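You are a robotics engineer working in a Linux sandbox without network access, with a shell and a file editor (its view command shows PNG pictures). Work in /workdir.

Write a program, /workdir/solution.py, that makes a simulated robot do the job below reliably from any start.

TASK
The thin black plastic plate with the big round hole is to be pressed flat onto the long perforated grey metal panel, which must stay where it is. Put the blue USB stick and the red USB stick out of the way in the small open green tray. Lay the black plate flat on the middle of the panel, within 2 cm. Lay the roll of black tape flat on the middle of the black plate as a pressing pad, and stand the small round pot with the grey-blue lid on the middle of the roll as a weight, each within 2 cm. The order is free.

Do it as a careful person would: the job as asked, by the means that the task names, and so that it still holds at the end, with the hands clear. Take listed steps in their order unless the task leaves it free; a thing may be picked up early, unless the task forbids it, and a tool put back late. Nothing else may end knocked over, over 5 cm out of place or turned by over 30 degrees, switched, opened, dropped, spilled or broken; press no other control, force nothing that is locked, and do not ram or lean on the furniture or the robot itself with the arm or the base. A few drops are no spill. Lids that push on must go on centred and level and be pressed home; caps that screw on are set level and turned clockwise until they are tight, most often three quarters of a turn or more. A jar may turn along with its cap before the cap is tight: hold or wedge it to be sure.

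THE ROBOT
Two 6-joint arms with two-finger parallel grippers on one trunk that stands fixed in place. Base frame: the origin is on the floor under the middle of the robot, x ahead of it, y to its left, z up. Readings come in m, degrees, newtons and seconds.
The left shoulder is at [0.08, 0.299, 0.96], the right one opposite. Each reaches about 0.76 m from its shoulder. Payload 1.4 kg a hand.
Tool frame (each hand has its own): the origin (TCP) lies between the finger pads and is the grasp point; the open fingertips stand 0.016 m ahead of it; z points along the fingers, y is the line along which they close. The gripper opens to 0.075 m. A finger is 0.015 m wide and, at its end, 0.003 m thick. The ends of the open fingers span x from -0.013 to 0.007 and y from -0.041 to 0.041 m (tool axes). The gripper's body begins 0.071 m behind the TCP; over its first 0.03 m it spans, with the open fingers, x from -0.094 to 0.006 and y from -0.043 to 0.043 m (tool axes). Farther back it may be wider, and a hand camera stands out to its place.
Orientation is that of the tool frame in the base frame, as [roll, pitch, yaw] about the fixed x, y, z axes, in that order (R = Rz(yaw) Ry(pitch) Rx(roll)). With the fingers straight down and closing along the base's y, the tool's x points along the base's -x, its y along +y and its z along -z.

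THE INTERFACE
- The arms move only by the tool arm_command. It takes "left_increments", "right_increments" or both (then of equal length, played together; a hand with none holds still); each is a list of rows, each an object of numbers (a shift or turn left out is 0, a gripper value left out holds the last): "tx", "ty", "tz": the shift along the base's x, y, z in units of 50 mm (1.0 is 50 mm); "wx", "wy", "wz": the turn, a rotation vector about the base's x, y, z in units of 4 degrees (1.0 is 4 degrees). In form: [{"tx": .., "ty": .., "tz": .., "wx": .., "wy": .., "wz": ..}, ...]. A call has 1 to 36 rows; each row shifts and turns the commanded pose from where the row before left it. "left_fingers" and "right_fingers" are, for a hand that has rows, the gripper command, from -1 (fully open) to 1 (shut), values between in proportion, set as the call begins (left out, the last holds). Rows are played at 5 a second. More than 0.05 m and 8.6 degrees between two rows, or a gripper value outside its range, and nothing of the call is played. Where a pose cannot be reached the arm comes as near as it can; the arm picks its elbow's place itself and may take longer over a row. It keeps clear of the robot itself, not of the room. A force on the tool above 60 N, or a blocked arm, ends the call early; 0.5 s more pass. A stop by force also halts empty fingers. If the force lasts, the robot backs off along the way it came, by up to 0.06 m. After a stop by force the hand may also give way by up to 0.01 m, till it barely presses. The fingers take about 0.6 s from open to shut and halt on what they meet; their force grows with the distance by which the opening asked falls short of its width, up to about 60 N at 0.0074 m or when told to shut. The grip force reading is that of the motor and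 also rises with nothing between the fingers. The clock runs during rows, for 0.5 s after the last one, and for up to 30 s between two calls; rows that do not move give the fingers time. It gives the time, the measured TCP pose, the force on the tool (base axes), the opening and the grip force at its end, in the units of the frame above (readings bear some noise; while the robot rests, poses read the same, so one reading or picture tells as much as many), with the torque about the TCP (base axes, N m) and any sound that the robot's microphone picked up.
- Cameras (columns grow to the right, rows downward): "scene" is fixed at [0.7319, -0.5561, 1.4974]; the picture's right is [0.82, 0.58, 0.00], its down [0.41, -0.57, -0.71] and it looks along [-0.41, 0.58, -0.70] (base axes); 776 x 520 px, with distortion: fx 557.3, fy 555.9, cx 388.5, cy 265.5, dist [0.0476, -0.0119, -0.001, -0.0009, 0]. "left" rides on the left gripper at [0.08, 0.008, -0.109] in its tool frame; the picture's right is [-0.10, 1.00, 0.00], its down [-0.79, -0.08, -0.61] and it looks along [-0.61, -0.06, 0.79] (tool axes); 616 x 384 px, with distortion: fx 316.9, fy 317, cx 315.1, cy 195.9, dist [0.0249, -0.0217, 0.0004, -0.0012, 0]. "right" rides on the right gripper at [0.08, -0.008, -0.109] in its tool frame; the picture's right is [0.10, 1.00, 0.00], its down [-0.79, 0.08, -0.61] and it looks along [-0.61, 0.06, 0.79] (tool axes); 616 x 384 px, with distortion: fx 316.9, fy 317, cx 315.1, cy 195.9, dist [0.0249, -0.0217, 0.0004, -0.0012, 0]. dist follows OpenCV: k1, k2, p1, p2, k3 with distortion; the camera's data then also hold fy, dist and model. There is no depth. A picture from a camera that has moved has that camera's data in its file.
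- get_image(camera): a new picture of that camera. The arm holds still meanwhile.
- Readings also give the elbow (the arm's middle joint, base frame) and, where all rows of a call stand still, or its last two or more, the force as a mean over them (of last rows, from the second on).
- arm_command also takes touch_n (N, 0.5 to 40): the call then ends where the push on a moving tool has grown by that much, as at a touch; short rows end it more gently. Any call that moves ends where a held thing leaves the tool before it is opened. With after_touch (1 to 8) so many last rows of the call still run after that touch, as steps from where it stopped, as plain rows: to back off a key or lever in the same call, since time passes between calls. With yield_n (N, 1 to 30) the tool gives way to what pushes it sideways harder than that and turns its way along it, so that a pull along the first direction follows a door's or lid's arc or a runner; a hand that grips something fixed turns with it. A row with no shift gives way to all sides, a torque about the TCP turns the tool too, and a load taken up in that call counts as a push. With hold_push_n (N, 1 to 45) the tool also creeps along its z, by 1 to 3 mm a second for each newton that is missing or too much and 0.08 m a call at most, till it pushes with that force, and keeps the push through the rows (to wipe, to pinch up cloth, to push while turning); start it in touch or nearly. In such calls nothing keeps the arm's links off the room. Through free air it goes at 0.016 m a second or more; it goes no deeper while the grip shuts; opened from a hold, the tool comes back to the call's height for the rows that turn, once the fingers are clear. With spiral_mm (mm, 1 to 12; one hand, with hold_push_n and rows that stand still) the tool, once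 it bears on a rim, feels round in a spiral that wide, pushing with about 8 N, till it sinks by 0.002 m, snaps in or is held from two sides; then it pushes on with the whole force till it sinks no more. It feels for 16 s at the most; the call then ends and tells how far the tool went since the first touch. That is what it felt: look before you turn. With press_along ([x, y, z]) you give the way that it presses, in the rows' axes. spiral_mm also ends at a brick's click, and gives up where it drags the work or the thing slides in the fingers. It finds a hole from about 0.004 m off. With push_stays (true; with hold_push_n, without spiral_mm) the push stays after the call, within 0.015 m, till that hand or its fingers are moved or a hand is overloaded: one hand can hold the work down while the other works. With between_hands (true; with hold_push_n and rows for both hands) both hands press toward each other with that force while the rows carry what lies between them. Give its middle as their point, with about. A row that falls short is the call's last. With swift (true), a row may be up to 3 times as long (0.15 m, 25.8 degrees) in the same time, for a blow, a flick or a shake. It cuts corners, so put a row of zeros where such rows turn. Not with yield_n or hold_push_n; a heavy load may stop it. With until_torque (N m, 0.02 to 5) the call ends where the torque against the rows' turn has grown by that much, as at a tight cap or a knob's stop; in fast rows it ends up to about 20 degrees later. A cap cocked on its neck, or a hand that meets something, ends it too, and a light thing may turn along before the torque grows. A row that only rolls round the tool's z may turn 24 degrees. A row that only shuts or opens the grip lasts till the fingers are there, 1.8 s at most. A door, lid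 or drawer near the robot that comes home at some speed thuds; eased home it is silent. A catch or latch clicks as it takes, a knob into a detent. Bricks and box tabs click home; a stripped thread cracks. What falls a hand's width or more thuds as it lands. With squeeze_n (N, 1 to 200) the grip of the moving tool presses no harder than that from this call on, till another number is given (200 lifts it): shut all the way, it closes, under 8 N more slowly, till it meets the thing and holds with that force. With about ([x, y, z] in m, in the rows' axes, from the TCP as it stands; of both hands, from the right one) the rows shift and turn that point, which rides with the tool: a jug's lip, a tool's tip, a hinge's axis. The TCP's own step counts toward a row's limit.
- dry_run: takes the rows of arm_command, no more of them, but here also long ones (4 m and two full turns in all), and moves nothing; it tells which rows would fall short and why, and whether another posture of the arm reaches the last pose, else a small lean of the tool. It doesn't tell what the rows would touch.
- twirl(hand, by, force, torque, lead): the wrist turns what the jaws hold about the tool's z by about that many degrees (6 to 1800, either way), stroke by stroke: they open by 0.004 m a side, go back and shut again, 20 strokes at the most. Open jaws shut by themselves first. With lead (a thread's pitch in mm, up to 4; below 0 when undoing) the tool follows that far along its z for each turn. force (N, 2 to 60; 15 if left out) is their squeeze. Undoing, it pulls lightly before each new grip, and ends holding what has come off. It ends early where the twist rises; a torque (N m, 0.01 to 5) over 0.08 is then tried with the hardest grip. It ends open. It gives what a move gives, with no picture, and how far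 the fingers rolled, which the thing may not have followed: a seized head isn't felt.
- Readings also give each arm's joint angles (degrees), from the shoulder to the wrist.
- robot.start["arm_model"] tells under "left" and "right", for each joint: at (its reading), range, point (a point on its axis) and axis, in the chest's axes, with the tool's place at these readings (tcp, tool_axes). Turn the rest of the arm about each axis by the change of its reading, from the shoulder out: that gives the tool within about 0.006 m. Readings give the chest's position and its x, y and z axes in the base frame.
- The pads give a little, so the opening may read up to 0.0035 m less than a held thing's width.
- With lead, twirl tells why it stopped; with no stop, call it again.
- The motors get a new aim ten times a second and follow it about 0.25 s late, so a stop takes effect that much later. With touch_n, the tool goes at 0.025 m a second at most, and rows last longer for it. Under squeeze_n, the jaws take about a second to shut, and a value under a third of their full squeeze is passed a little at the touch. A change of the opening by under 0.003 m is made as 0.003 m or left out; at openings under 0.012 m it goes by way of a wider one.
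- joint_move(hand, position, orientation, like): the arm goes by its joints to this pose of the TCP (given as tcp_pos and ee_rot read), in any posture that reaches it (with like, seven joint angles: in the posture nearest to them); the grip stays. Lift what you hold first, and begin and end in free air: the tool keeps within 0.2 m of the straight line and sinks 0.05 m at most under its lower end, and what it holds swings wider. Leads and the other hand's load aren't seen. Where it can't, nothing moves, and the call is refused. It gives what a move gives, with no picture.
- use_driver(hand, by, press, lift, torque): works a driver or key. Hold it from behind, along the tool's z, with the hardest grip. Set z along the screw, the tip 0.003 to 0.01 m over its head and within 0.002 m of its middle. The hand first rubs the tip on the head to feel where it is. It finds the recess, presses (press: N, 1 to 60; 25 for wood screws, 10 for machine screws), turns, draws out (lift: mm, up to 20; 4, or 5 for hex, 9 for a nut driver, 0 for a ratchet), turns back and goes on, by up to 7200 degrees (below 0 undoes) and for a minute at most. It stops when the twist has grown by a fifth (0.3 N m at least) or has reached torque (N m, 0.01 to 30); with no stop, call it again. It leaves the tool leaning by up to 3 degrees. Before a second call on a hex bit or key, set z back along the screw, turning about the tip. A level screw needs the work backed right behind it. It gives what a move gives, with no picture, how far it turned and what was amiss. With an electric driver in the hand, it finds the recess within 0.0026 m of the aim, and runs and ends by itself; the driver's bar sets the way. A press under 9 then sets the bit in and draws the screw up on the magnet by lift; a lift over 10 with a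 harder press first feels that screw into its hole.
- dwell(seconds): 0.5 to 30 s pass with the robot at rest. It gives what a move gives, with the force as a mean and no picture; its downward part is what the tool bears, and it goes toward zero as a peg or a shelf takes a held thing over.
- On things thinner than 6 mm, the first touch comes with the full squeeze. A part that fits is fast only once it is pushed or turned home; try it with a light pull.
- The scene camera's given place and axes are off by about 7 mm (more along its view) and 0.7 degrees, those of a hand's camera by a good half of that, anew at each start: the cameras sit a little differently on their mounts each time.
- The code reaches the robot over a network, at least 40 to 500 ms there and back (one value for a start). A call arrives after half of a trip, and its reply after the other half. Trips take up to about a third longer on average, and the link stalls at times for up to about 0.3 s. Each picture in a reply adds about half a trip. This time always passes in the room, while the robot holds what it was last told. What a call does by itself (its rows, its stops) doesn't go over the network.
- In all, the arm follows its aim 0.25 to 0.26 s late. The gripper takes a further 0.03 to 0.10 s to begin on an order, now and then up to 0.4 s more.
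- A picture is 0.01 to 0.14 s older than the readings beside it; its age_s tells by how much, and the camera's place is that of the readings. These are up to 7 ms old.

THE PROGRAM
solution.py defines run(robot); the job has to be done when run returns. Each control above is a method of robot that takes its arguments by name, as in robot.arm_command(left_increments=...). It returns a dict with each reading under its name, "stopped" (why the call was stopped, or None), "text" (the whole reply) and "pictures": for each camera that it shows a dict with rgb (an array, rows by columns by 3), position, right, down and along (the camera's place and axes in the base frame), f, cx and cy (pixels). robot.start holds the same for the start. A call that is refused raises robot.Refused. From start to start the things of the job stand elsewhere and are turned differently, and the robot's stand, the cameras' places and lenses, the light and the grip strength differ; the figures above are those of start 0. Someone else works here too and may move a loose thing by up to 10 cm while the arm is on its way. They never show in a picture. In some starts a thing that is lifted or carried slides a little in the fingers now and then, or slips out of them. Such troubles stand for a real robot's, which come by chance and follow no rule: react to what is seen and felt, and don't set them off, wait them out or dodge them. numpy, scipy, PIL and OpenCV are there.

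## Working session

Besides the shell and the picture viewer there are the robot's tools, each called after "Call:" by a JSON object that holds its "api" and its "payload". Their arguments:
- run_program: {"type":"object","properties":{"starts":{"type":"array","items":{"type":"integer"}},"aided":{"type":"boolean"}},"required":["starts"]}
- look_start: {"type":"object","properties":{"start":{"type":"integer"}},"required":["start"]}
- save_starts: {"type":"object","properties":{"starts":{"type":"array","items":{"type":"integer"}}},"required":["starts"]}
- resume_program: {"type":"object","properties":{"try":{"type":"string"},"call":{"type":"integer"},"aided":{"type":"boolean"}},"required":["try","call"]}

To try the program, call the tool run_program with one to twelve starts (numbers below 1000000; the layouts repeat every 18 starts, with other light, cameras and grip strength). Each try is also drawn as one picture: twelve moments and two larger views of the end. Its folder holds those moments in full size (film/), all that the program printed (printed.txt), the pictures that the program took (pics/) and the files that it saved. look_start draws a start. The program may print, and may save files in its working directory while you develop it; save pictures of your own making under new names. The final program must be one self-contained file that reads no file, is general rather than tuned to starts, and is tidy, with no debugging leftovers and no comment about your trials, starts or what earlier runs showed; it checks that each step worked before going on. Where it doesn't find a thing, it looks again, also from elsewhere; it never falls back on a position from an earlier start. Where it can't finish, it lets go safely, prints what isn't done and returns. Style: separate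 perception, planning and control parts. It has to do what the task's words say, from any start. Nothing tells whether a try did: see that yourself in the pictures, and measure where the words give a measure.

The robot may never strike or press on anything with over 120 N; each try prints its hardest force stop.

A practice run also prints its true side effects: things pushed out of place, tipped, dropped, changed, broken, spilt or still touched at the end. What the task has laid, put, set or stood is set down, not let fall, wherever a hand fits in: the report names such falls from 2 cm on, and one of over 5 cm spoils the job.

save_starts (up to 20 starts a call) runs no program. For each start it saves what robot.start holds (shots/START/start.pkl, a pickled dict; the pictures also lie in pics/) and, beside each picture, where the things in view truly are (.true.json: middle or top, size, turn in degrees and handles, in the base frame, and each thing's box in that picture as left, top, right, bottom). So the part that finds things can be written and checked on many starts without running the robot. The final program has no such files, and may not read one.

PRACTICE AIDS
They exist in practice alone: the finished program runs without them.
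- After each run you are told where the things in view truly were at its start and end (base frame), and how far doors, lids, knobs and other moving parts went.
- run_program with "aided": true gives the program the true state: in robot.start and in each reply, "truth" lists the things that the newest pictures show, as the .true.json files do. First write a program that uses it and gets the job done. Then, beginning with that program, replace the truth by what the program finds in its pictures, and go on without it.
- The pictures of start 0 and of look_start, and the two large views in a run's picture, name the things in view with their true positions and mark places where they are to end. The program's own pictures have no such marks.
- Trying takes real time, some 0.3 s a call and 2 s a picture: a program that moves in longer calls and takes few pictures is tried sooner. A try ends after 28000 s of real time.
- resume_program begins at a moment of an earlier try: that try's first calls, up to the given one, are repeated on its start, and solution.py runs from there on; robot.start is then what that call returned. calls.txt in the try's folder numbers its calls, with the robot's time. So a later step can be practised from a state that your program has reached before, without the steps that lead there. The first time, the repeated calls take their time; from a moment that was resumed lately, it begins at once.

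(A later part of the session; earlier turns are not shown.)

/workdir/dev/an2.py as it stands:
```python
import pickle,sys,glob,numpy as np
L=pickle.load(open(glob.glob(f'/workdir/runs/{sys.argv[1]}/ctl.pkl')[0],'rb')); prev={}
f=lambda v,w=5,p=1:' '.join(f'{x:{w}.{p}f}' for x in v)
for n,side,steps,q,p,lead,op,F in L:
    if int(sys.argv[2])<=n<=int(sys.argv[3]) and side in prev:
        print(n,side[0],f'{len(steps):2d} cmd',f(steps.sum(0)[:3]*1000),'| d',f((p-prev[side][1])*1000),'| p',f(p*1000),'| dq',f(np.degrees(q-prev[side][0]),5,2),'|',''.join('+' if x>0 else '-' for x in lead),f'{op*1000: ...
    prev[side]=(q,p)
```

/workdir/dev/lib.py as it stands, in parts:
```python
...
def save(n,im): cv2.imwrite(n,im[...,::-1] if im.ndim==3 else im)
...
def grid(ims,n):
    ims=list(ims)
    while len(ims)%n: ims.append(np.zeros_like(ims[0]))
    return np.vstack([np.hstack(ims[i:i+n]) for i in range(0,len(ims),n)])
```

```bash
cd /workdir/runs/020_start116; ls pics | tr '\n' ' '; grep -n image calls.txt | awk '{printf "%s ", $1}'; echo; sed -n 154,215p calls.txt | awk '{printf "%s:%s%s ", $1,$2,($4=="get_image"?"*":"")}'; echo; cd ..; for f in 01[3-9]*/log.txt; do awk '/GRASP/{p=/plate/} p&&/touch|  grip /{printf "%s ", $0} p&&/  grip /{print ""; p=0}' $f; done | sed 's/.*miss \[\([^]]*\)\].*grip/\1 grip/' | awk '{printf "%s/%s/%s  ", $3,$5,$9}'
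```

```text
000_left.json 000_left.png 000_right.json 000_right.png 000_scene.json 000_scene.png 004_left.json 004_left.png 007_left.json 007_left.png 010_left.json 010_left.png 013_left.json 013_left.png 016_left.json 016_left.png 018_left.json 018_left.png 022_right.json 022_right.png 025_right.json 025_right.png 029_right.json 029_right.png 032_right.json 032_right.png 034_right.json 034_right.png 037_right.json 037_right.png 038_scene.json 038_scene.png 044_left.json 044_left.png 051_left.json 051_left.png 072_left.json 072_left.png 089_left.json 089_left.png 093_left.json 093_left.png 099_left.json 099_left.png 122_left.json 122_left.png 135_left.json 135_left.png 139_left.json 139_left.png 145_left.json 145_left.png 151_left.json 151_left.png 157_left.json 157_left.png 175_left.json 175_left.png 182_left.json 182_left.png 200_left.json 200_left.png 202_left.json 202_left.png 204_left.json 204_left.png 211_left.json 211_left.png 240_left.json 240_left.png 243_right.json 243_right.png 249_right.json 249_right.png 258_right.json 258_right.png 272_right.json 272_right.png 275_right.json 275_right.png 279_right.json 279_right.png 288_right.json 288_right.png 302_right.json 302_right.png 306_left.json 306_left.png 308_left.json 308_left.png 3:3 5:5 7:7 9:9 11:11 13:13 16:16 18:18 21:21 23:23 25:25 27:27 28:28 32:32 38:38 55:55 70:70 73:73 79:79 99:99 111:111 114:114 120:120 125:125 131:131 147:147 153:153 170:170 172:172 174:174 180:180 207:207 210:210 215:215 224:224 237:237 240:240 243:243 252:252 265:265 268:268 270:270 
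154:269.5 155:270.6 156:271.6 157:272.7 158:273.7 159:274.8 160:275.9 161:276.9 162:280.0 163:281.2 164:282.3 165:285.0 166:286.5 167:289.1 168:290.2 169:291.6 170:291.8* 171:293.0 172:293.2* 173:294.5 174:294.6* 175:296.8 176:298.1 177:299.3 178:300.6 179:301.8 180:301.9* 181:303.2 182:304.3 183:305.3 184:306.4 185:307.5 186:308.6 187:309.7 188:310.7 189:311.9 190:312.9 191:316.2 192:317.4 193:321.9 194:323.1 195:324.2 196:325.2 197:326.3 198:327.4 199:328.4 200:329.5 201:330.6 202:331.6 203:332.7 204:333.7 205:335.6 206:338.6 207:338.8* 208:342.8 209:346.2 210:346.4* 211:348.9 212:350.2 213:351.4 214:352.4 215:352.6* 
2.9/19.2/3.1  1.6/19.3/1.6  2.8/19.2/2.7  1.9/19.0/1.9  -1.2/19.1/-1.7  0.3/19.1/0.4  3.4/19.2/3.4  3./19.2/3.1  2.2/19.1/2.0  1.2/19.2/1.1  0.6/19.0/0.5  1.6/19.2/1.7  2.6/18.9/2.7  1.2/19.1/1.1  3.5/19.0/3.9  -1.1/19.0/-1.3  -0.6/19.4/-0.9  1.1/19.3/1.1  1.8/19.2/1.6  1.5/19.0/1.0  -0.9/19.1/-1.0  2.2/19.1/2.2  1.9/19.2/1.7  2.4/19.2/2.1  1.8/19.1/1.7  2.4/19.0/2.1  2.3/19.0/2.3  1.7/19.0/1.6  2.8/19.0/2.4  2.4/19.2/2.3  2.2/19.1/4.3  2.7/19.1/4.5  0.5/19.2/0.3  3.1/19.0/2.9  2.3/19.1/2.5  1.2/19.2/1.2  1.6/19.2/1.4  -0.5/19.2/-0.5  2.5/19.2/2.4  2.4/19.1/2.2  -0.5/19.2/-0.6  -0.3/19.1/-0.3  1.9/19.1/1.7  0.8/19.1/0.8  3.6/19.1/3.5  2.2/19.1/2.1  
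```

```bash
cd /workdir/dev; python -c "
import cv2,lib,numpy as np
ims=[]
for n in (151,157,175,182,200,202,204,211):
    im=cv2.imread(f'../runs/020_start116/pics/{n}_left.png')[...,::-1]; im=cv2.resize((255*(im/255)**.7).astype(np.uint8),None,fx=.6,fy=.6); cv2.putText(im,str(n),(4,18),0,0.6,(255,0,0),2); ims.append(im)
lib.save('/tmp/a.png',lib.grid(ims,4))"; grep -v "confirm\|search" ../runs/017_start39/log.txt | sed -n '/GRASP black/,$p' | grep -A7 "GRASP black" | cut -c1-140; python an2.py 017_start39 240 251 | cut -c1-170
```

```text
[127   225s] GRASP black plate left yaw -1 pitch 15 roll 0 w 20 (480.1,318.8,718.0 89)
[144   247s]   touch True miss [3.2 1.  2.4] [-0.6, -0.5, 4.3]
[145   250s]   grip 19.2 17.0 tip z 2.3
[145   250s]   release (462.2,21.9,720.0 89) pitch 15 roll 0 gap 120
[155   264s]   touch True miss [ 0.6 -1.8  2.7] [-4.2, 2.3, 2.9]
[155   264s]   let go, opening 19.2
[163   272s]   lift 1.5 [-1.5 -0.   0.9] calls 8
[166   277s]     panel score 0.44 (460.6,24.2,720.0 89)
--
[196   323s] GRASP black plate left yaw -21 pitch 15 roll 0 w 20 (450.3,37.6,720.0 69)
[214   347s]   touch True miss [1.1 0.5 2.2] [-1.5, 0.5, 4.4]
[215   350s]   grip 19.1 18.4 tip z 4.3
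[215   350s]   release (463.5,19.7,720.0 89) pitch 15 roll 0 gap 18
[226   363s]   touch True miss [ 3.4 -0.5  2.4] [-0.8, 0.1, 3.3]
[226   363s]   let go, opening 19.1
[229   366s]   lift 1.5 [ 0.6 -0.8  1.1] calls 3
[232   371s]     panel score 0.37 (472.9,31.0,720.0 88)
--
[232   371s] GRASP black plate left yaw -0 pitch 15 roll 0 w 20 (463.7,18.6,720.0 90)
[248   389s]   touch True miss [-0.8 -0.5  2.7] [1.6, -0.6, 1.9]
[249   392s]   grip 19.1 18.4 tip z 4.5
[249   392s]   release (475.8,26.4,720.0 88) pitch 15 roll 0 gap 20
[251   395s]    TEXT stopped in row 3 (left hand): the held thing left the tool; the commanded pose is now the measured one []
A step failed: the left arm was stopped: stopped in row 3 (left hand): the held thing left the tool; the commanded pose is now the measured 
[253   399s] GRASP tape roll right yaw 310 pitch 25 roll 0 w 62 (453.9,-88.2,720.0 0)
[265   419s]   grip 59.5 19.4 tip z 8.2
240 l  3 cmd  -3.1   3.6  -5.4 | d  -3.4   1.6  -6.2 | p 457.2  75.7 749.6 | dq  0.12  0.67  0.29 -0.05  0.33  0.36 | +++-++ 38 [2.9, -1.9, 1.0]
242 l  2 cmd  -0.5  -0.4  -4.2 | d  -0.9   0.2  -2.6 | p 456.3  75.9 747.0 | dq  0.19  0.30  0.10 -0.18  0.43  0.05 | +++-++ 38 [1.0, 0.8, 1.2]
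243 l  2 cmd  -0.4  -2.0  -4.5 | d  -0.6  -1.0  -5.5 | p 455.7  74.9 741.5 | dq  0.02  0.69  0.13 -0.78 -0.33  0.01 | +++--+ 38 [-0.9, 0.3, 1.5]
244 l  2 cmd  -0.0   0.0  -3.0 | d  -0.0  -0.0  -2.6 | p 455.7  74.9 738.9 | dq -0.00  0.22  0.28 -0.63 -0.02 -0.01 | +++--+ 38 [0.0, 0.2, 1.3]
245 l  2 cmd  -0.0   0.0  -3.0 | d   0.1   0.1  -0.3 | p 455.8  75.0 738.6 | dq -0.01  0.03  0.03 -0.08  0.00 -0.01 | +++--+ 38 [0.3, -0.5, 3.2]
246 l  2 cmd  -0.0   0.0  -3.0 | d   0.3   0.4   0.1 | p 456.1  75.4 738.7 | dq -0.07  0.01 -0.03  0.02 -0.01  0.02 | +++--+ 38 [-1.8, 0.2, 4.6]
247 l  2 cmd  -0.0   0.0  -3.0 | d  -0.0   0.1  -0.2 | p 456.1  75.5 738.5 | dq -0.01  0.02  0.00 -0.01  0.00 -0.00 | +++--+ 38 [-0.6, 0.1, 4.5]
248 l  2 cmd   0.1  -0.1   9.0 | d  -0.2  -0.6   0.6 | p 455.9  74.9 739.1 | dq  0.09 -0.09  0.03  0.01  0.03 -0.01 | +++--+ 38 [1.6, -0.6, 1.9]
249 l  7 cmd   0.0   0.0   0.0 | d   0.7  -0.4  -0.1 | p 456.7  74.5 738.9 | dq -0.09 -0.00  0.06 -0.29 -0.23 -0.00 | +++--+ 19 [2.7, -0.1, 1.4]
250 l  3 cmd   5.8  -3.1  40.9 | d  -2.7   1.1  27.0 | p 454.0  75.6 766.0 | dq  0.06 -3.19 -1.06  4.89  0.07  0.02 | +--+-+ 19 [-0.9, 1.1, -3.2]
```

View /tmp/a.png

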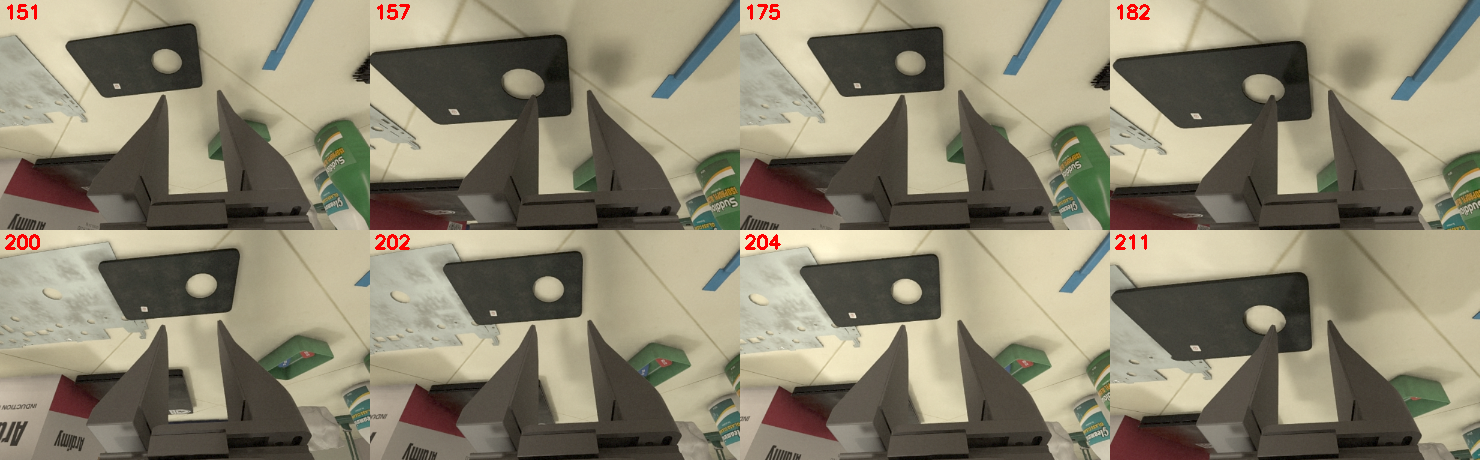

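Call:
{"api": "run_program", "payload": {"starts": [117,118,119,120,121,122,123,124,125,126,127,128]}}

```text
start 117: the program ran to its end; ended at 423 s after 240 calls; force stops 0; side effects: none; picture: runs/021_start117/film.png
truly, at the start (base frame, m): usb stick middle [0.571, 0.084, 0.725], turned 88.0 degrees; green sorting tray top [0.652, 0.349, 0.721], turned 22.0 degrees; usb stick middle [0.482, 0.128, 0.726], turned 87.0 degrees; black fan cover middle [0.475, 0.287, 0.721], turned 87.0 degrees; keyboard backing plate middle [0.498, -0.023, 0.72], turned 87.0 degrees; insulating tape middle [0.538, -0.294, 0.729], turned 157.0 degrees; thermal paste pot middle [0.489, -0.393, 0.732], turned 87.0 degrees; broken white clip middle [0.487, -0.147, 0.723], turned 98.0 degrees; paste pot lid middle [0.489, -0.393, 0.746], turned 87.0 degrees; paste spreader middle [0.485, 0.418, 0.722], turned 162.0 degrees
truly, at the end (base frame, m): usb stick middle [0.69, 0.376, 0.728], turned 120.0 degrees; green sorting tray top [0.673, 0.359, 0.721], turned 50.0 degrees; usb stick middle [0.661, 0.339, 0.728], turned 176.0 degrees; black fan cover middle [0.505, -0.027, 0.723], turned 87.0 degrees; keyboard backing plate middle [0.498, -0.023, 0.72], turned 87.0 degrees; insulating tape middle [0.505, -0.025, 0.735], turned 172.0 degrees; thermal paste pot middle [0.509, -0.025, 0.757], turned 98.0 degrees; paste spreader middle [0.485, 0.418, 0.722], turned 162.0 degrees; black brush middle [0.491, 0.528, 0.726], turned 169.0 degrees; alcohol spray trigger middle [0.669, 0.53, 0.899], turned to -0.0 degrees (shut 0.0, open 20.0); paste pot lid middle [0.509, -0.025, 0.771], turned 98.0 degrees; white connector middle [0.738, -0.39, 0.917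], turned 171.0 degrees
truly, parts that move: laptop lid turns from 0 (shut) to 125 (open) degrees: -0 at the start, -0 to -0 on the way, -0 at the end; top middle drawer unit drawer slides from 0 (shut) to 455 (open) mm: 0 at the start, 0 to 0 on the way, 0 at the end; alcohol spray trigger turns from 0 (shut) to 20 (open) degrees: -0 at the start, -0 to -0 on the way, -0 at the end; bench scale tare button slides from 0 (shut) to 2 (open) mm: -0 at the start, -0 to -0 on the way, -0 at the end; spray bottle trigger turns from 0 (shut) to 20 (open) degrees: -0 at the start, -0 to -0 on the way, -0 at the end
The red USB stick is in its place.
A step failed: the blue USB stick is no longer under the hand.
The blue USB stick is in its place.
The black plate is in its place.
A step failed: the right arm was stopped: stopped in row 14 (right hand): the held thing left the tool; the commanded pose is now the measured one.
The tape roll is in its place.
The pot is in its place.
The job is done.

start 118: the program ran to its end; ended at 375 s after 200 calls; force stops 0; side effects: none; picture: runs/021_start118/film.png
truly, at the start (base frame, m): usb stick middle [0.511, 0.194, 0.73], turned 96.0 degrees; green sorting tray top [0.522, 0.383, 0.725], turned -5.0 degrees; usb stick middle [0.416, 0.225, 0.73], turned 96.0 degrees; black fan cover middle [0.344, 0.397, 0.725], turned 96.0 degrees; keyboard backing plate middle [0.455, 0.077, 0.724], turned 96.0 degrees; insulating tape middle [0.408, -0.154, 0.733], turned 15.0 degrees; thermal paste pot middle [0.5, -0.289, 0.736], turned 96.0 degrees; broken white clip middle [0.462, -0.047, 0.727], turned 106.0 degrees; paste spreader middle [0.376, 0.512, 0.726], turned 171.0 degrees; green sorting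 tray middle [0.522, 0.383, 0.738], turned -5.0 degrees; paste pot lid middle [0.5, -0.289, 0.75], turned 96.0 degrees; alcohol spray trigger middle [0.542, 0.65, 0.904], turned to -0.0 degrees (shut 0.0, open 20.0); black brush middle [0.366, 0.621, 0.73], turned 178.0 degrees
truly, at the end (base frame, m): usb stick middle [0.531, 0.377, 0.732], turned -155.0 degrees; green sorting tray top [0.522, 0.383, 0.725], turned -5.0 degrees; usb stick middle [0.5, 0.388, 0.732], turned -134.0 degrees; black fan cover middle [0.461, 0.076, 0.727], turned 96.0 degrees; keyboard backing plate middle [0.457, 0.076, 0.724], turned 96.0 degrees; insulating tape middle [0.455, 0.074, 0.739], turned 41.0 degrees; thermal paste pot middle [0.456, 0.072, 0.761], turned 115.0 degrees; paste spreader middle [0.376, 0.512, 0.726], turned 171.0 degrees; green sorting tray middle [0.522, 0.383, 0.738], turned -5.0 degrees; paste pot lid middle [0.456, 0.072, 0.775], turned 115.0 degrees; black brush middle [0.366, 0.621, 0.73], turned 178.0 degrees; alcohol spray trigger middle [0.542, 0.65, 0.904], turned to -0.0 degrees (shut 0.0, open 20.0)
truly, parts that move: alcohol spray trigger turns from 0 (shut) to 20 (open) degrees: -0 at the start, -0 to -0 on the way, -0 at the end; laptop lid turns from 0 (shut) to 125 (open) degrees: -0 at the start, -0 to -0 on the way, -0 at the end; top middle drawer unit drawer slides from 0 (shut) to 455 (open) mm: 0 at the start, 0 to 0 on the way, 0 at the end
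The red USB stick is in its place.
The blue USB stick is in its place.
The black plate is in its place.
The tape roll is in its place.
The pot is in its place.
The job is done.

start 119: the program ran to its end; ended at 417 s after 216 calls; force stops 0; side effects: none; picture: runs/021_start119/film.png
truly, at the start (base frame, m): usb stick middle [0.497, 0.231, 0.732], turned 94.0 degrees; green sorting tray top [0.529, 0.42, 0.727], turned -173.0 degrees; usb stick middle [0.404, 0.265, 0.732], turned 94.0 degrees; black fan cover middle [0.321, 0.402, 0.728], turned 94.0 degrees; keyboard backing plate middle [0.438, 0.116, 0.727], turned 94.0 degrees; insulating tape middle [0.478, -0.127, 0.735], turned -133.0 degrees; thermal paste pot middle [0.47, -0.252, 0.739], turned 94.0 degrees; broken white clip middle [0.441, -0.008, 0.729], turned 104.0 degrees; green sorting tray middle [0.529, 0.42, 0.741], turned -173.0 degrees; paste pot lid middle [0.47, -0.252, 0.752], turned 94.0 degrees; paste spreader middle [0.374, 0.553, 0.729], turned 169.0 degrees
truly, at the end (base frame, m): usb stick middle [0.542, 0.418, 0.734], turned -143.0 degrees; green sorting tray top [0.529, 0.42, 0.727], turned -173.0 degrees; usb stick middle [0.51, 0.419, 0.734], turned -124.0 degrees; black fan cover middle [0.439, 0.114, 0.73], turned 94.0 degrees; keyboard backing plate middle [0.438, 0.116, 0.727], turned 94.0 degrees; insulating tape middle [0.437, 0.113, 0.741], turned -107.0 degrees; thermal paste pot middle [0.438, 0.112, 0.764], turned 123.0 degrees; paste pot lid middle [0.438, 0.112, 0.777], turned 123.0 degrees; paste spreader middle [0.374, 0.553, 0.729], turned 169.0 degrees; green sorting tray middle [0.529, 0.42, 0.741], turned -173.0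 degrees; white connector middle [0.687, -0.222, 0.924], turned 166.0 degrees; black brush middle [0.367, 0.663, 0.733], turned 176.0 degrees; alcohol spray trigger middle [0.544, 0.686, 0.906], turned to -0.0 degrees (shut 0.0, open 20.0); power jack lead middle [0.733, -0.292, 0.922]; broken white clip middle [0.441, -0.008, 0.729], turned 104.0 degrees
truly, parts that move: laptop lid turns from 0 (shut) to 125 (open) degrees: -0 at the start, -0 to -0 on the way, -0 at the end; top middle drawer unit drawer slides from 0 (shut) to 455 (open) mm: 0 at the start, 0 to 0 on the way, 0 at the end; alcohol spray trigger turns from 0 (shut) to 20 (open) degrees: -0 at the start, -0 to -0 on the way, -0 at the end; middle middle drawer unit drawer slides from 0 (shut) to 455 (open) mm: 0 at the start, 0 to 0 on the way, 0 at the end
The red USB stick is in its place.
The blue USB stick is in its place.
The black plate is in its place.
A step failed: the tape roll is no longer under the hand.
The tape roll is in its place.
The pot is in its place.
The job is done.

start 120: the program ran to its end; ended at 420 s after 239 calls; force stops 0; side effects: none; picture: runs/021_start120/film.png
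truly, at the start (base frame, m): usb stick middle [0.531, 0.122, 0.728], turned 84.0 degrees; green sorting tray top [0.664, 0.326, 0.723], turned -157.0 degrees; usb stick middle [0.445, 0.171, 0.728], turned 84.0 degrees; black fan cover middle [0.53, 0.276, 0.724], turned 84.0 degrees; keyboard backing plate middle [0.452, 0.019, 0.723], turned 84.0 degrees; insulating tape middle [0.373, -0.211, 0.731], turned -78.0 degrees; thermal paste pot middle [0.419, -0.349, 0.735], turned 84.0 degrees; broken white clip middle [0.433, -0.103, 0.725], turned 94.0 degrees; paste spreader middle [0.467, 0.461, 0.725], turned 159.0 degrees; green sorting tray middle [0.664, 0.326, 0.737], turned -157.0 degrees; paste pot lid middle [0.419, -0.349, 0.748], turned 84.0 degrees; black brush middle [0.48, 0.57, 0.729], turned 166.0 degrees
truly, at the end (base frame, m): usb stick middle [0.666, 0.34, 0.73], turned -167.0 degrees; green sorting tray top [0.666, 0.328, 0.723], turned -158.0 degrees; usb stick middle [0.661, 0.311, 0.73], turned 7.0 degrees; black fan cover middle [0.451, 0.013, 0.726], turned 84.0 degrees; keyboard backing plate middle [0.453, 0.019, 0.723], turned 84.0 degrees; insulating tape middle [0.451, 0.01, 0.737], turned 4.0 degrees; thermal paste pot middle [0.459, 0.008, 0.76], turned 113.0 degrees; white connector middle [0.622, -0.342, 0.92], turned 135.0 degrees; paste spreader middle [0.467, 0.461, 0.725], turned 159.0 degrees; power jack lead middle [0.65, -0.43, 0.918]; power jack middle [0.654, -0.52, 0.902], turned 102.0 degrees; black brush middle [0.48, 0.57, 0.729], turned 166.0 degrees; paste pot lid middle [0.459, 0.008, 0.773], turned 113.0 degrees; alcohol spray trigger middle [0.658, 0.561, 0.902], turned to -0.0 degrees (shut 0.0, open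 20.0); purple lid middle [0.66, -0.566, 0.891], turned 80.0 degrees
truly, parts that move: laptop lid turns from 0 (shut) to 125 (open) degrees: -0 at the start, -0 to -0 on the way, -0 at the end; top middle drawer unit drawer slides from 0 (shut) to 455 (open) mm: 0 at the start, 0 to 0 on the way, 0 at the end; alcohol spray trigger turns from 0 (shut) to 20 (open) degrees: -0 at the start, -0 to -0 on the way, -0 at the end
The red USB stick is in its place.
The blue USB stick is in its place.
The black plate is in its place.
The tape roll is in its place.
The pot is not yet in its place.
The pot is in its place.
The job is done.

start 121: the program ran to its end; ended at 372 s after 205 calls; force stops 0; side effects: none; picture: runs/021_start121/film.png
truly, at the start (base frame, m): usb stick middle [0.55, 0.107, 0.718], turned 87.0 degrees; green sorting tray top [0.604, 0.388, 0.713], turned -142.0 degrees; usb stick middle [0.461, 0.152, 0.718], turned 87.0 degrees; black fan cover middle [0.454, 0.274, 0.713], turned 87.0 degrees; keyboard backing plate middle [0.477, 0.0, 0.712], turned 87.0 degrees; insulating tape middle [0.427, -0.24, 0.721], turned 97.0 degrees; thermal paste pot middle [0.463, -0.369, 0.724], turned 87.0 degrees; paste pot lid middle [0.463, -0.369, 0.738], turned 87.0 degrees; paste spreader middle [0.467, 0.442, 0.714], turned 162.0 degrees; white connector middle [0.667, -0.371, 0.91], turned -176.0 degrees
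truly, at the end (base frame, m): usb stick middle [0.613, 0.402, 0.72], turned -176.0 degrees; green sorting tray top [0.604, 0.389, 0.713], turned -142.0 degrees; usb stick middle [0.589, 0.372, 0.72], turned 167.0 degrees; black fan cover middle [0.482, -0.003, 0.715], turned 87.0 degrees; keyboard backing plate middle [0.478, 0.0, 0.712], turned 87.0 degrees; insulating tape middle [0.476, -0.003, 0.727], turned 112.0 degrees; thermal paste pot middle [0.482, 0.0, 0.749], turned 98.0 degrees; paste spreader middle [0.467, 0.442, 0.714], turned 162.0 degrees; black brush middle [0.474, 0.552, 0.718], turned 169.0 degrees; green sorting tray middle [0.604, 0.389, 0.726], turned -142.0 degrees; alcohol spray trigger middle [0.652, 0.552, 0.892], turned to -0.0 degrees (shut 0.0, open 20.0); power jack lead middle [0.71, -0.439, 0.908]; paste pot lid middle [0.482, 0.0, 0.763], turned 98.0 degrees
truly, parts that move: top middle drawer unit drawer slides from 0 (shut) to 455 (open) mm: 0 at the start, 0 to 0 on the way, 0 at the end; laptop lid turns from 0 (shut) to 125 (open) degrees: -0 at the start, -0 to -0 on the way, -0 at the end; alcohol spray trigger turns from 0 (shut) to 20 (open) degrees: -0 at the start, -0 to -0 on the way, -0 at the end; bench scale tare button slides from 0 (shut) to 2 (open) mm: -0 at the start, -0 to -0 on the way, -0 at the end; spray bottle trigger turns from 0 (shut) to 20 (open) degrees: -0 at the start, -0 to -0 on the way, -0 at the end
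The red USB stick is in its place.
The blue USB stick is in its place.
The black plate is in its place.
The tape roll is in its place.
The pot is in its place.
The job is done.

start 122: the program ran to its end; ended at 375 s after 220 calls; force stops 0; side effects: none; picture: runs/021_start122/film.png
truly, at the start (base frame, m): usb stick middle [0.509, 0.22, 0.729], turned 92.0 degrees; green sorting tray top [0.583, 0.376, 0.724], turned 8.0 degrees; usb stick middle [0.416, 0.256, 0.73], turned 92.0 degrees; black fan cover middle [0.341, 0.41, 0.725], turned 92.0 degrees; keyboard backing plate middle [0.446, 0.107, 0.724], turned 92.0 degrees; insulating tape middle [0.51, -0.16, 0.733], turned 37.0 degrees; thermal paste pot middle [0.467, -0.262, 0.736], turned 92.0 degrees; broken white clip middle [0.445, -0.018, 0.727], turned 103.0 degrees; paste pot lid middle [0.467, -0.262, 0.75], turned 92.0 degrees; green sorting tray middle [0.583, 0.376, 0.738], turned 8.0 degrees; paste spreader middle [0.395, 0.545, 0.726], turned 167.0 degrees
truly, at the end (base frame, m): usb stick middle [0.606, 0.377, 0.738], turned -96.0 degrees; green sorting tray top [0.586, 0.377, 0.724], turned 8.0 degrees; usb stick middle [0.593, 0.388, 0.732], turned -141.0 degrees; black fan cover middle [0.448, 0.103, 0.727], turned 93.0 degrees; keyboard backing plate middle [0.446, 0.107, 0.724], turned 92.0 degrees; insulating tape middle [0.45, 0.105, 0.739], turned 69.0 degrees; thermal paste pot middle [0.456, 0.11, 0.761], turned 121.0 degrees; paste pot lid middle [0.456, 0.11, 0.775], turned 121.0 degrees; paste spreader middle [0.395, 0.545, 0.726], turned 167.0 degrees; green sorting tray middle [0.586, 0.377, 0.738], turned 8.0 degrees; broken white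 clip middle [0.445, -0.018, 0.727], turned 103.0 degrees; black brush middle [0.392, 0.655, 0.73], turned 174.0 degrees; white connector middle [0.726, -0.228, 0.921], turned 173.0 degrees; power jack lead middle [0.741, -0.307, 0.919]
truly, parts that move: laptop lid turns from 0 (shut) to 125 (open) degrees: -0 at the start, -0 to -0 on the way, -0 at the end; top middle drawer unit drawer slides from 0 (shut) to 455 (open) mm: 0 at the start, 0 to 0 on the way, 0 at the end; alcohol spray trigger turns from 0 (shut) to 20 (open) degrees: -0 at the start, -0 to -0 on the way, -0 at the end; middle middle drawer unit drawer slides from 0 (shut) to 455 (open) mm: 0 at the start, 0 to 0 on the way, 0 at the end
The red USB stick is in its place.
The blue USB stick is in its place.
The black plate is in its place.
The tape roll is in its place.
The pot is in its place.
The job is done.

start 123: the program ran to its end; ended at 350 s after 214 calls; force stops 0; side effects: none; picture: runs/021_start123/film.png
truly, at the start (base frame, m): usb stick middle [0.5, 0.143, 0.718], turned 93.0 degrees; green sorting tray top [0.546, 0.359, 0.713], turned 41.0 degrees; usb stick middle [0.407, 0.178, 0.718], turned 93.0 degrees; black fan cover middle [0.352, 0.351, 0.714], turned 93.0 degrees; keyboard backing plate middle [0.438, 0.029, 0.713], turned 93.0 degrees; insulating tape middle [0.534, -0.225, 0.721], turned -65.0 degrees; thermal paste pot middle [0.465, -0.34, 0.725], turned 93.0 degrees; green sorting tray middle [0.546, 0.359, 0.727], turned 41.0 degrees; paste spreader middle [0.382, 0.467, 0.715], turned 168.0 degrees; alcohol spray trigger middle [0.554, 0.597, 0.892], turned to -0.0 degrees (shut 0.0, open 20.0); paste pot lid middle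 [0.465, -0.34, 0.738], turned 93.0 degrees; black brush middle [0.377, 0.577, 0.719], turned 175.0 degrees; alcohol spray middle [0.585, 0.598, 0.824], turned 3.0 degrees; laptop lid middle [0.771, 0.121, 0.73], turned to -0.0 degrees (shut 0.0, open 125.0)
truly, at the end (base frame, m): usb stick middle [0.55, 0.375, 0.72], turned -171.0 degrees; green sorting tray top [0.544, 0.359, 0.713], turned 41.0 degrees; usb stick middle [0.526, 0.349, 0.72], turned 171.0 degrees; black fan cover middle [0.446, 0.023, 0.716], turned 93.0 degrees; keyboard backing plate middle [0.44, 0.028, 0.713], turned 92.0 degrees; insulating tape middle [0.45, 0.025, 0.727], turned -42.0 degrees; thermal paste pot middle [0.455, 0.027, 0.75], turned 123.0 degrees; paste spreader middle [0.382, 0.467, 0.715], turned 168.0 degrees; green sorting tray middle [0.544, 0.359, 0.727], turned 41.0 degrees; alcohol spray trigger middle [0.554, 0.597, 0.892], turned to -0.0 degrees (shut 0.0, open 20.0); black brush middle [0.377, 0.577, 0.719], turned 175.0 degrees; paste pot lid middle [0.455, 0.027, 0.763], turned 123.0 degrees; alcohol spray middle [0.585, 0.598, 0.824], turned 3.0 degrees
truly, parts that move: alcohol spray trigger turns from 0 (shut) to 20 (open) degrees: -0 at the start, -0 to -0 on the way, -0 at the end; laptop lid turns from 0 (shut) to 125 (open) degrees: -0 at the start, -0 to -0 on the way, -0 at the end; top middle drawer unit drawer slides from 0 (shut) to 455 (open) mm: 0 at the start, 0 to 0 on the way, 0 at the end
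The red USB stick is in its place.
The blue USB stick is in its place.
The black plate is in its place.
A step failed: the right arm was stopped: stopped in row 3 (right hand): the held thing left the tool; the commanded pose is now the measured one.
The tape roll is in its place.
The pot is in its place.
The job is done.

start 124: the program ran to its end; ended at 382 s after 200 calls; force stops 0; side effects: none; picture: runs/021_start124/film.png
truly, at the start (base frame, m): usb stick middle [0.504, 0.168, 0.734], turned 96.0 degrees; green sorting tray top [0.559, 0.343, 0.729], turned -78.0 degrees; usb stick middle [0.41, 0.199, 0.734], turned 95.0 degrees; black fan cover middle [0.331, 0.316, 0.729], turned 95.0 degrees; keyboard backing plate middle [0.447, 0.052, 0.728], turned 95.0 degrees; insulating tape middle [0.541, -0.224, 0.737], turned -55.0 degrees; thermal paste pot middle [0.489, -0.316, 0.74], turned 95.0 degrees; broken white clip middle [0.453, -0.072, 0.731], turned 106.0 degrees; paste spreader middle [0.373, 0.487, 0.73], turned 170.0 degrees; green sorting tray middle [0.559, 0.343, 0.742], turned -78.0 degrees; paste pot lid middle [0.489, -0.316, 0.754], turned 95.0 degrees; black brush middle [0.364, 0.597, 0.734], turned 177.0 degrees
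truly, at the end (base frame, m): usb stick middle [0.55, 0.354, 0.736], turned -109.0 degrees; green sorting tray top [0.56, 0.343, 0.729], turned -78.0 degrees; usb stick middle [0.562, 0.324, 0.736], turned -132.0 degrees; black fan cover middle [0.446, 0.046, 0.731], turned 96.0 degrees; keyboard backing plate middle [0.447, 0.052, 0.728], turned 95.0 degrees; insulating tape middle [0.452, 0.05, 0.743], turned -49.0 degrees; thermal paste pot middle [0.456, 0.053, 0.765], turned 114.0 degrees; paste spreader middle [0.373, 0.487, 0.73], turned 170.0 degrees; green sorting tray middle [0.56, 0.343, 0.742], turned -78.0 degrees; paste pot lid middle [0.456, 0.053, 0.779], turned 114.0 degrees; alcohol spray middle [0.57, 0.626, 0.84], turned 5.0 degrees; power jack lead middle [0.742, -0.349, 0.923]
truly, parts that move: laptop lid turns from 0 (shut) to 125 (open) degrees: -0 at the start, -0 to -0 on the way, -0 at the end; top middle drawer unit drawer slides from 0 (shut) to 455 (open) mm: 0 at the start, 0 to 0 on the way, 0 at the end; alcohol spray trigger turns from 0 (shut) to 20 (open) degrees: -0 at the start, -0 to -0 on the way, -0 at the end; bench scale tare button slides from 0 (shut) to 2 (open) mm: -0 at the start, -0 to -0 on the way, -0 at the end; middle middle drawer unit drawer slides from 0 (shut) to 455 (open) mm: 0 at the start, 0 to 0 on the way, 0 at the end
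The red USB stick is in its place.
The blue USB stick is in its place.
The black plate is in its place.
The tape roll is in its place.
The pot is in its place.
The job is done.

start 125: the program ran to its end; ended at 407 s after 193 calls; force stops 0; side effects: none; picture: runs/021_start125/film.png
truly, at the start (base frame, m): usb stick middle [0.554, 0.207, 0.732], turned 92.0 degrees; green sorting tray top [0.576, 0.43, 0.727], turned -70.0 degrees; usb stick middle [0.462, 0.244, 0.733], turned 92.0 degrees; black fan cover middle [0.391, 0.368, 0.728], turned 92.0 degrees; keyboard backing plate middle [0.49, 0.095, 0.727], turned 92.0 degrees; insulating tape middle [0.589, -0.197, 0.736], turned 120.0 degrees; thermal paste pot middle [0.509, -0.275, 0.739], turned 92.0 degrees; broken white clip middle [0.488, -0.03, 0.73], turned 102.0 degrees; paste spreader middle [0.443, 0.534, 0.729], turned 167.0 degrees; green sorting tray middle [0.576, 0.43, 0.741], turned -70.0 degrees; paste pot lid middle [0.509, -0.275, 0.753], turned 92.0 degrees
truly, at the end (base frame, m): usb stick middle [0.573, 0.422, 0.735], turned 143.0 degrees; green sorting tray top [0.576, 0.43, 0.727], turned -70.0 degrees; usb stick middle [0.569, 0.449, 0.735], turned 162.0 degrees; black fan cover middle [0.496, 0.09, 0.73], turned 93.0 degrees; keyboard backing plate middle [0.49, 0.094, 0.727], turned 92.0 degrees; insulating tape middle [0.497, 0.091, 0.742], turned 162.0 degrees; thermal paste pot middle [0.5, 0.092, 0.764], turned 131.0 degrees; paste spreader middle [0.443, 0.534, 0.729], turned 167.0 degrees; paste pot lid middle [0.5, 0.092, 0.778], turned 131.0 degrees; green sorting tray middle [0.576, 0.43, 0.741], turned -70.0 degrees; black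 brush middle [0.441, 0.643, 0.733], turned 174.0 degrees
truly, parts that move: laptop lid turns from 0 (shut) to 125 (open) degrees: -0 at the start, -0 to -0 on the way, -0 at the end; top middle drawer unit drawer slides from 0 (shut) to 455 (open) mm: 0 at the start, 0 to 0 on the way, 0 at the end; alcohol spray trigger turns from 0 (shut) to 20 (open) degrees: -0 at the start, -0 to -0 on the way, -0 at the end; bench scale tare button slides from 0 (shut) to 2 (open) mm: -0 at the start, -0 to -0 on the way, -0 at the end
The red USB stick is in its place.
The blue USB stick is in its place.
The black plate is in its place.
The tape roll is in its place.
The pot is in its place.
The job is done.

start 126: the program ran to its end; ended at 410 s after 208 calls; force stops 0; side effects: none; picture: runs/021_start126/film.png
truly, at the start (base frame, m): usb stick middle [0.517, 0.194, 0.728], turned 90.0 degrees; green sorting tray top [0.589, 0.445, 0.723], turned -133.0 degrees; usb stick middle [0.426, 0.234, 0.728], turned 90.0 degrees; black fan cover middle [0.362, 0.401, 0.723], turned 90.0 degrees; keyboard backing plate middle [0.45, 0.083, 0.722], turned 90.0 degrees; insulating tape middle [0.359, -0.244, 0.731], turned -26.0 degrees; thermal paste pot middle [0.457, -0.286, 0.734], turned 90.0 degrees; broken white clip middle [0.444, -0.041, 0.725], turned 100.0 degrees; paste pot lid middle [0.457, -0.286, 0.748], turned 90.0 degrees; paste spreader middle [0.415, 0.524, 0.724], turned 165.0 degrees; green sorting tray middle [0.589, 0.445, 0.736], turned -133.0 degrees
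truly, at the end (base frame, m): usb stick middle [0.585, 0.465, 0.73], turned -144.0 degrees; green sorting tray top [0.587, 0.448, 0.723], turned -133.0 degrees; usb stick middle [0.583, 0.436, 0.73], turned 24.0 degrees; black fan cover middle [0.447, 0.08, 0.725], turned 90.0 degrees; keyboard backing plate middle [0.45, 0.083, 0.722], turned 90.0 degrees; insulating tape middle [0.449, 0.079, 0.737], turned -16.0 degrees; thermal paste pot middle [0.451, 0.081, 0.759], turned 120.0 degrees; paste spreader middle [0.415, 0.524, 0.724], turned 165.0 degrees; paste pot lid middle [0.451, 0.081, 0.773], turned 120.0 degrees; white connector middle [0.676, -0.257, 0.919], turned 127.0 degrees; green sorting tray middle [0.587, 0.448, 0.736], turned -133.0 degrees; power jack lead middle [0.71, -0.342, 0.917]; black brush middle [0.416, 0.633, 0.728], turned 172.0 degrees; power jack middle [0.71, -0.431, 0.901], turned 100.0 degrees; alcohol spray trigger middle [0.594, 0.644, 0.902], turned to -0.0 degrees (shut 0.0, open 20.0)
truly, parts that move: laptop lid turns from 0 (shut) to 125 (open) degrees: -0 at the start, -0 to -0 on the way, -0 at the end; top middle drawer unit drawer slides from 0 (shut) to 455 (open) mm: 0 at the start, 0 to 0 on the way, 0 at the end; alcohol spray trigger turns from 0 (shut) to 20 (open) degrees: -0 at the start, -0 to -0 on the way, -0 at the end; bench scale tare button slides from 0 (shut) to 2 (open) mm: -0 at the start, -0 to -0 on the way, -0 at the end
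The red USB stick is in its place.
The blue USB stick is in its place.
The black plate is in its place.
The tape roll is in its place.
The pot is in its place.
The job is done.

start 127: the program ran to its end; ended at 341 s after 183 calls; force stops 0; side effects: none; picture: runs/021_start127/film.png
truly, at the start (base frame, m): usb stick middle [0.503, 0.108, 0.718], turned 86.0 degrees; green sorting tray top [0.597, 0.35, 0.714], turned 130.0 degrees; usb stick middle [0.415, 0.154, 0.719], turned 86.0 degrees; black fan cover middle [0.428, 0.329, 0.714], turned 86.0 degrees; keyboard backing plate middle [0.428, 0.003, 0.713], turned 86.0 degrees; insulating tape middle [0.464, -0.252, 0.722], turned 111.0 degrees; thermal paste pot middle [0.41, -0.367, 0.725], turned 86.0 degrees; broken white clip middle [0.414, -0.121, 0.716], turned 96.0 degrees; paste spreader middle [0.425, 0.444, 0.715], turned 161.0 degrees; paste pot lid middle [0.41, -0.367, 0.739], turned 86.0 degrees; green sorting tray middle [0.597, 0.35, 0.727], turned 130.0 degrees; white connector middle [0.61, -0.37, 0.91], turned 159.0 degrees; black brush middle [0.434, 0.554, 0.719], turned 168.0 degrees; alcohol spray trigger middle [0.612, 0.552, 0.892], turned to -0.0 degrees (shut 0.0, open 20.0)
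truly, at the end (base frame, m): usb stick middle [0.604, 0.34, 0.721], turned 161.0 degrees; green sorting tray top [0.597, 0.35, 0.714], turned 130.0 degrees; usb stick middle [0.582, 0.365, 0.721], turned -176.0 degrees; black fan cover middle [0.43, -0.001, 0.716], turned 86.0 degrees; keyboard backing plate middle [0.428, 0.003, 0.713], turned 86.0 degrees; insulating tape middle [0.428, 0.0, 0.728], turned -163.0 degrees; thermal paste pot middle [0.431, 0.001, 0.75], turned 97.0 degrees; white connector middle [0.61, -0.37, 0.91], turned 159.0 degrees; paste spreader middle [0.425, 0.444, 0.715], turned 161.0 degrees; power jack lead middle [0.655, -0.442, 0.908]; black brush middle [0.434, 0.554, 0.719], turned 168.0 degrees; green sorting tray middle [0.597, 0.35, 0.727], turned 130.0 degrees; power jack middle [0.651, -0.528, 0.892], turned 95.0 degrees; paste pot lid middle [0.431, 0.001, 0.764], turned 97.0 degrees; purple lid middle [0.659, -0.575, 0.881], turned 83.0 degrees
truly, parts that move: alcohol spray trigger turns from 0 (shut) to 20 (open) degrees: -0 at the start, -0 to -0 on the way, -0 at the end; laptop lid turns from 0 (shut) to 125 (open) degrees: -0 at the start, -0 to -0 on the way, -0 at the end; top middle drawer unit drawer slides from 0 (shut) to 455 (open) mm: 0 at the start, 0 to 0 on the way, 0 at the end
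The red USB stick is in its place.
The blue USB stick is in its place.
The black plate is in its place.
The tape roll is in its place.
The pot is in its place.
The job is done.

start 128: the program ran to its end; ended at 349 s after 202 calls; force stops 0; side effects: none; picture: runs/021_start128/film.png
truly, at the start (base frame, m): usb stick middle [0.53, 0.146, 0.717], turned 85.0 degrees; green sorting tray top [0.674, 0.295, 0.712], turned -125.0 degrees; usb stick middle [0.443, 0.193, 0.717], turned 85.0 degrees; black fan cover middle [0.437, 0.394, 0.712], turned 85.0 degrees; keyboard backing plate middle [0.453, 0.041, 0.711], turned 85.0 degrees; insulating tape middle [0.519, -0.21, 0.72], turned 172.0 degrees; thermal paste pot middle [0.428, -0.327, 0.723], turned 85.0 degrees; broken white clip middle [0.437, -0.082, 0.714], turned 95.0 degrees; paste pot lid middle [0.428, -0.327, 0.737], turned 85.0 degrees; paste spreader middle [0.458, 0.483, 0.713], turned 160.0 degrees; green sorting tray middle [0.674, 0.295, 0.725], turned -125.0 degrees
truly, at the end (base frame, m): usb stick middle [0.678, 0.312, 0.719], turned -160.0 degrees; green sorting tray top [0.672, 0.299, 0.712], turned -126.0 degrees; usb stick middle [0.662, 0.282, 0.719], turned -180.0 degrees; black fan cover middle [0.46, 0.037, 0.714], turned 85.0 degrees; keyboard backing plate middle [0.454, 0.04, 0.711], turned 85.0 degrees; insulating tape middle [0.466, 0.038, 0.726], turned -179.0 degrees; thermal paste pot middle [0.47, 0.04, 0.748], turned 95.0 degrees; paste spreader middle [0.458, 0.483, 0.713], turned 160.0 degrees; white connector middle [0.678, -0.344, 0.909], turned 177.0 degrees; paste pot lid middle [0.47, 0.04, 0.762], turned 95.0 degrees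; power jack lead middle [0.695, -0.416, 0.908]; power jack middle [0.667, -0.495, 0.89], turned 77.0 degrees; black brush middle [0.469, 0.592, 0.717], turned 167.0 degrees; purple lid middle [0.673, -0.54, 0.879], turned 82.0 degrees
truly, parts that move: laptop lid turns from 0 (shut) to 125 (open) degrees: -0 at the start, -0 to -0 on the way, -0 at the end; top middle drawer unit drawer slides from 0 (shut) to 455 (open) mm: 0 at the start, 0 to 0 on the way, 0 at the end; alcohol spray trigger turns from 0 (shut) to 20 (open) degrees: -0 at the start, -0 to -0 on the way, -0 at the end
The red USB stick is in its place.
The blue USB stick is in its place.
The black plate is in its place.
The tape roll is in its place.
The pot is in its place.
The job is done.
```

```bash
cd /workdir/dev; for s in 117 122; do grep -n image ../runs/021_start$s/calls.txt | awk '{printf "%s ", $1}' | sed 's/:[0-9]*//g'; echo; ls ../runs/021_start$s/pics/*.png | sed 's/.*\///; s/.png//' | tr '\n' ' '; echo; done; cat > sheet.py <<'E'
import cv2,lib,sys,glob,numpy as np
fs=[f for f in sorted(glob.glob(f'../runs/{sys.argv[1]}/pics/*.png')) if '/000_' not in f][int(sys.argv[2]):int(sys.argv[3])]
ims=[]
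for f in fs:
    im=cv2.imread(f)[...,::-1]; im=cv2.resize((255*(im/255)**.7).astype(np.uint8),(431,269),interpolation=cv2.INTER_AREA); cv2.putText(im,f.split('/')[-1][:3],(4,18),0,0.6,(255,0,0),2); ims.append(im)
lib.save(sys.argv[4],lib.grid(ims,3))
E
python sheet.py 021_start117 14 26 /tmp/a.png; python sheet.py 021_start122 14 23 /tmp/b.png
```

```text
3 5 7 9 11 13 16 18 20 22 24 26 27 31 37 53 67 70 76 81 86 100 111 129 132 138 160 163 168 181 183 188 197 208 211 215 224 234 236 239 
000_left 000_right 000_scene 004_left 007_left 010_left 013_left 015_left 018_left 022_right 025_right 028_right 031_right 033_right 036_right 037_scene 043_left 050_left 070_left 086_left 090_left 097_left 103_left 108_left 125_left 137_left 157_left 160_left 167_left 191_left 194_right 200_right 214_right 216_right 222_right 231_right 243_right 246_right 251_right 261_right 271_right 273_right 277_left 
3 5 7 9 11 13 16 18 21 23 25 27 28 32 38 59 76 79 84 100 110 124 127 133 157 160 165 176 187 190 193 203 214 217 219 
000_left 000_right 000_scene 004_left 007_left 010_left 012_left 015_left 018_left 022_right 025_right 029_right 032_right 034_right 037_right 038_scene 044_left 051_left 077_left 096_left 100_left 105_left 124_left 135_left 150_left 154_left 160_left 187_left 190_right 195_right 207_right 219_right 223_right 226_right 237_right 249_right 252_left 254_left 
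```

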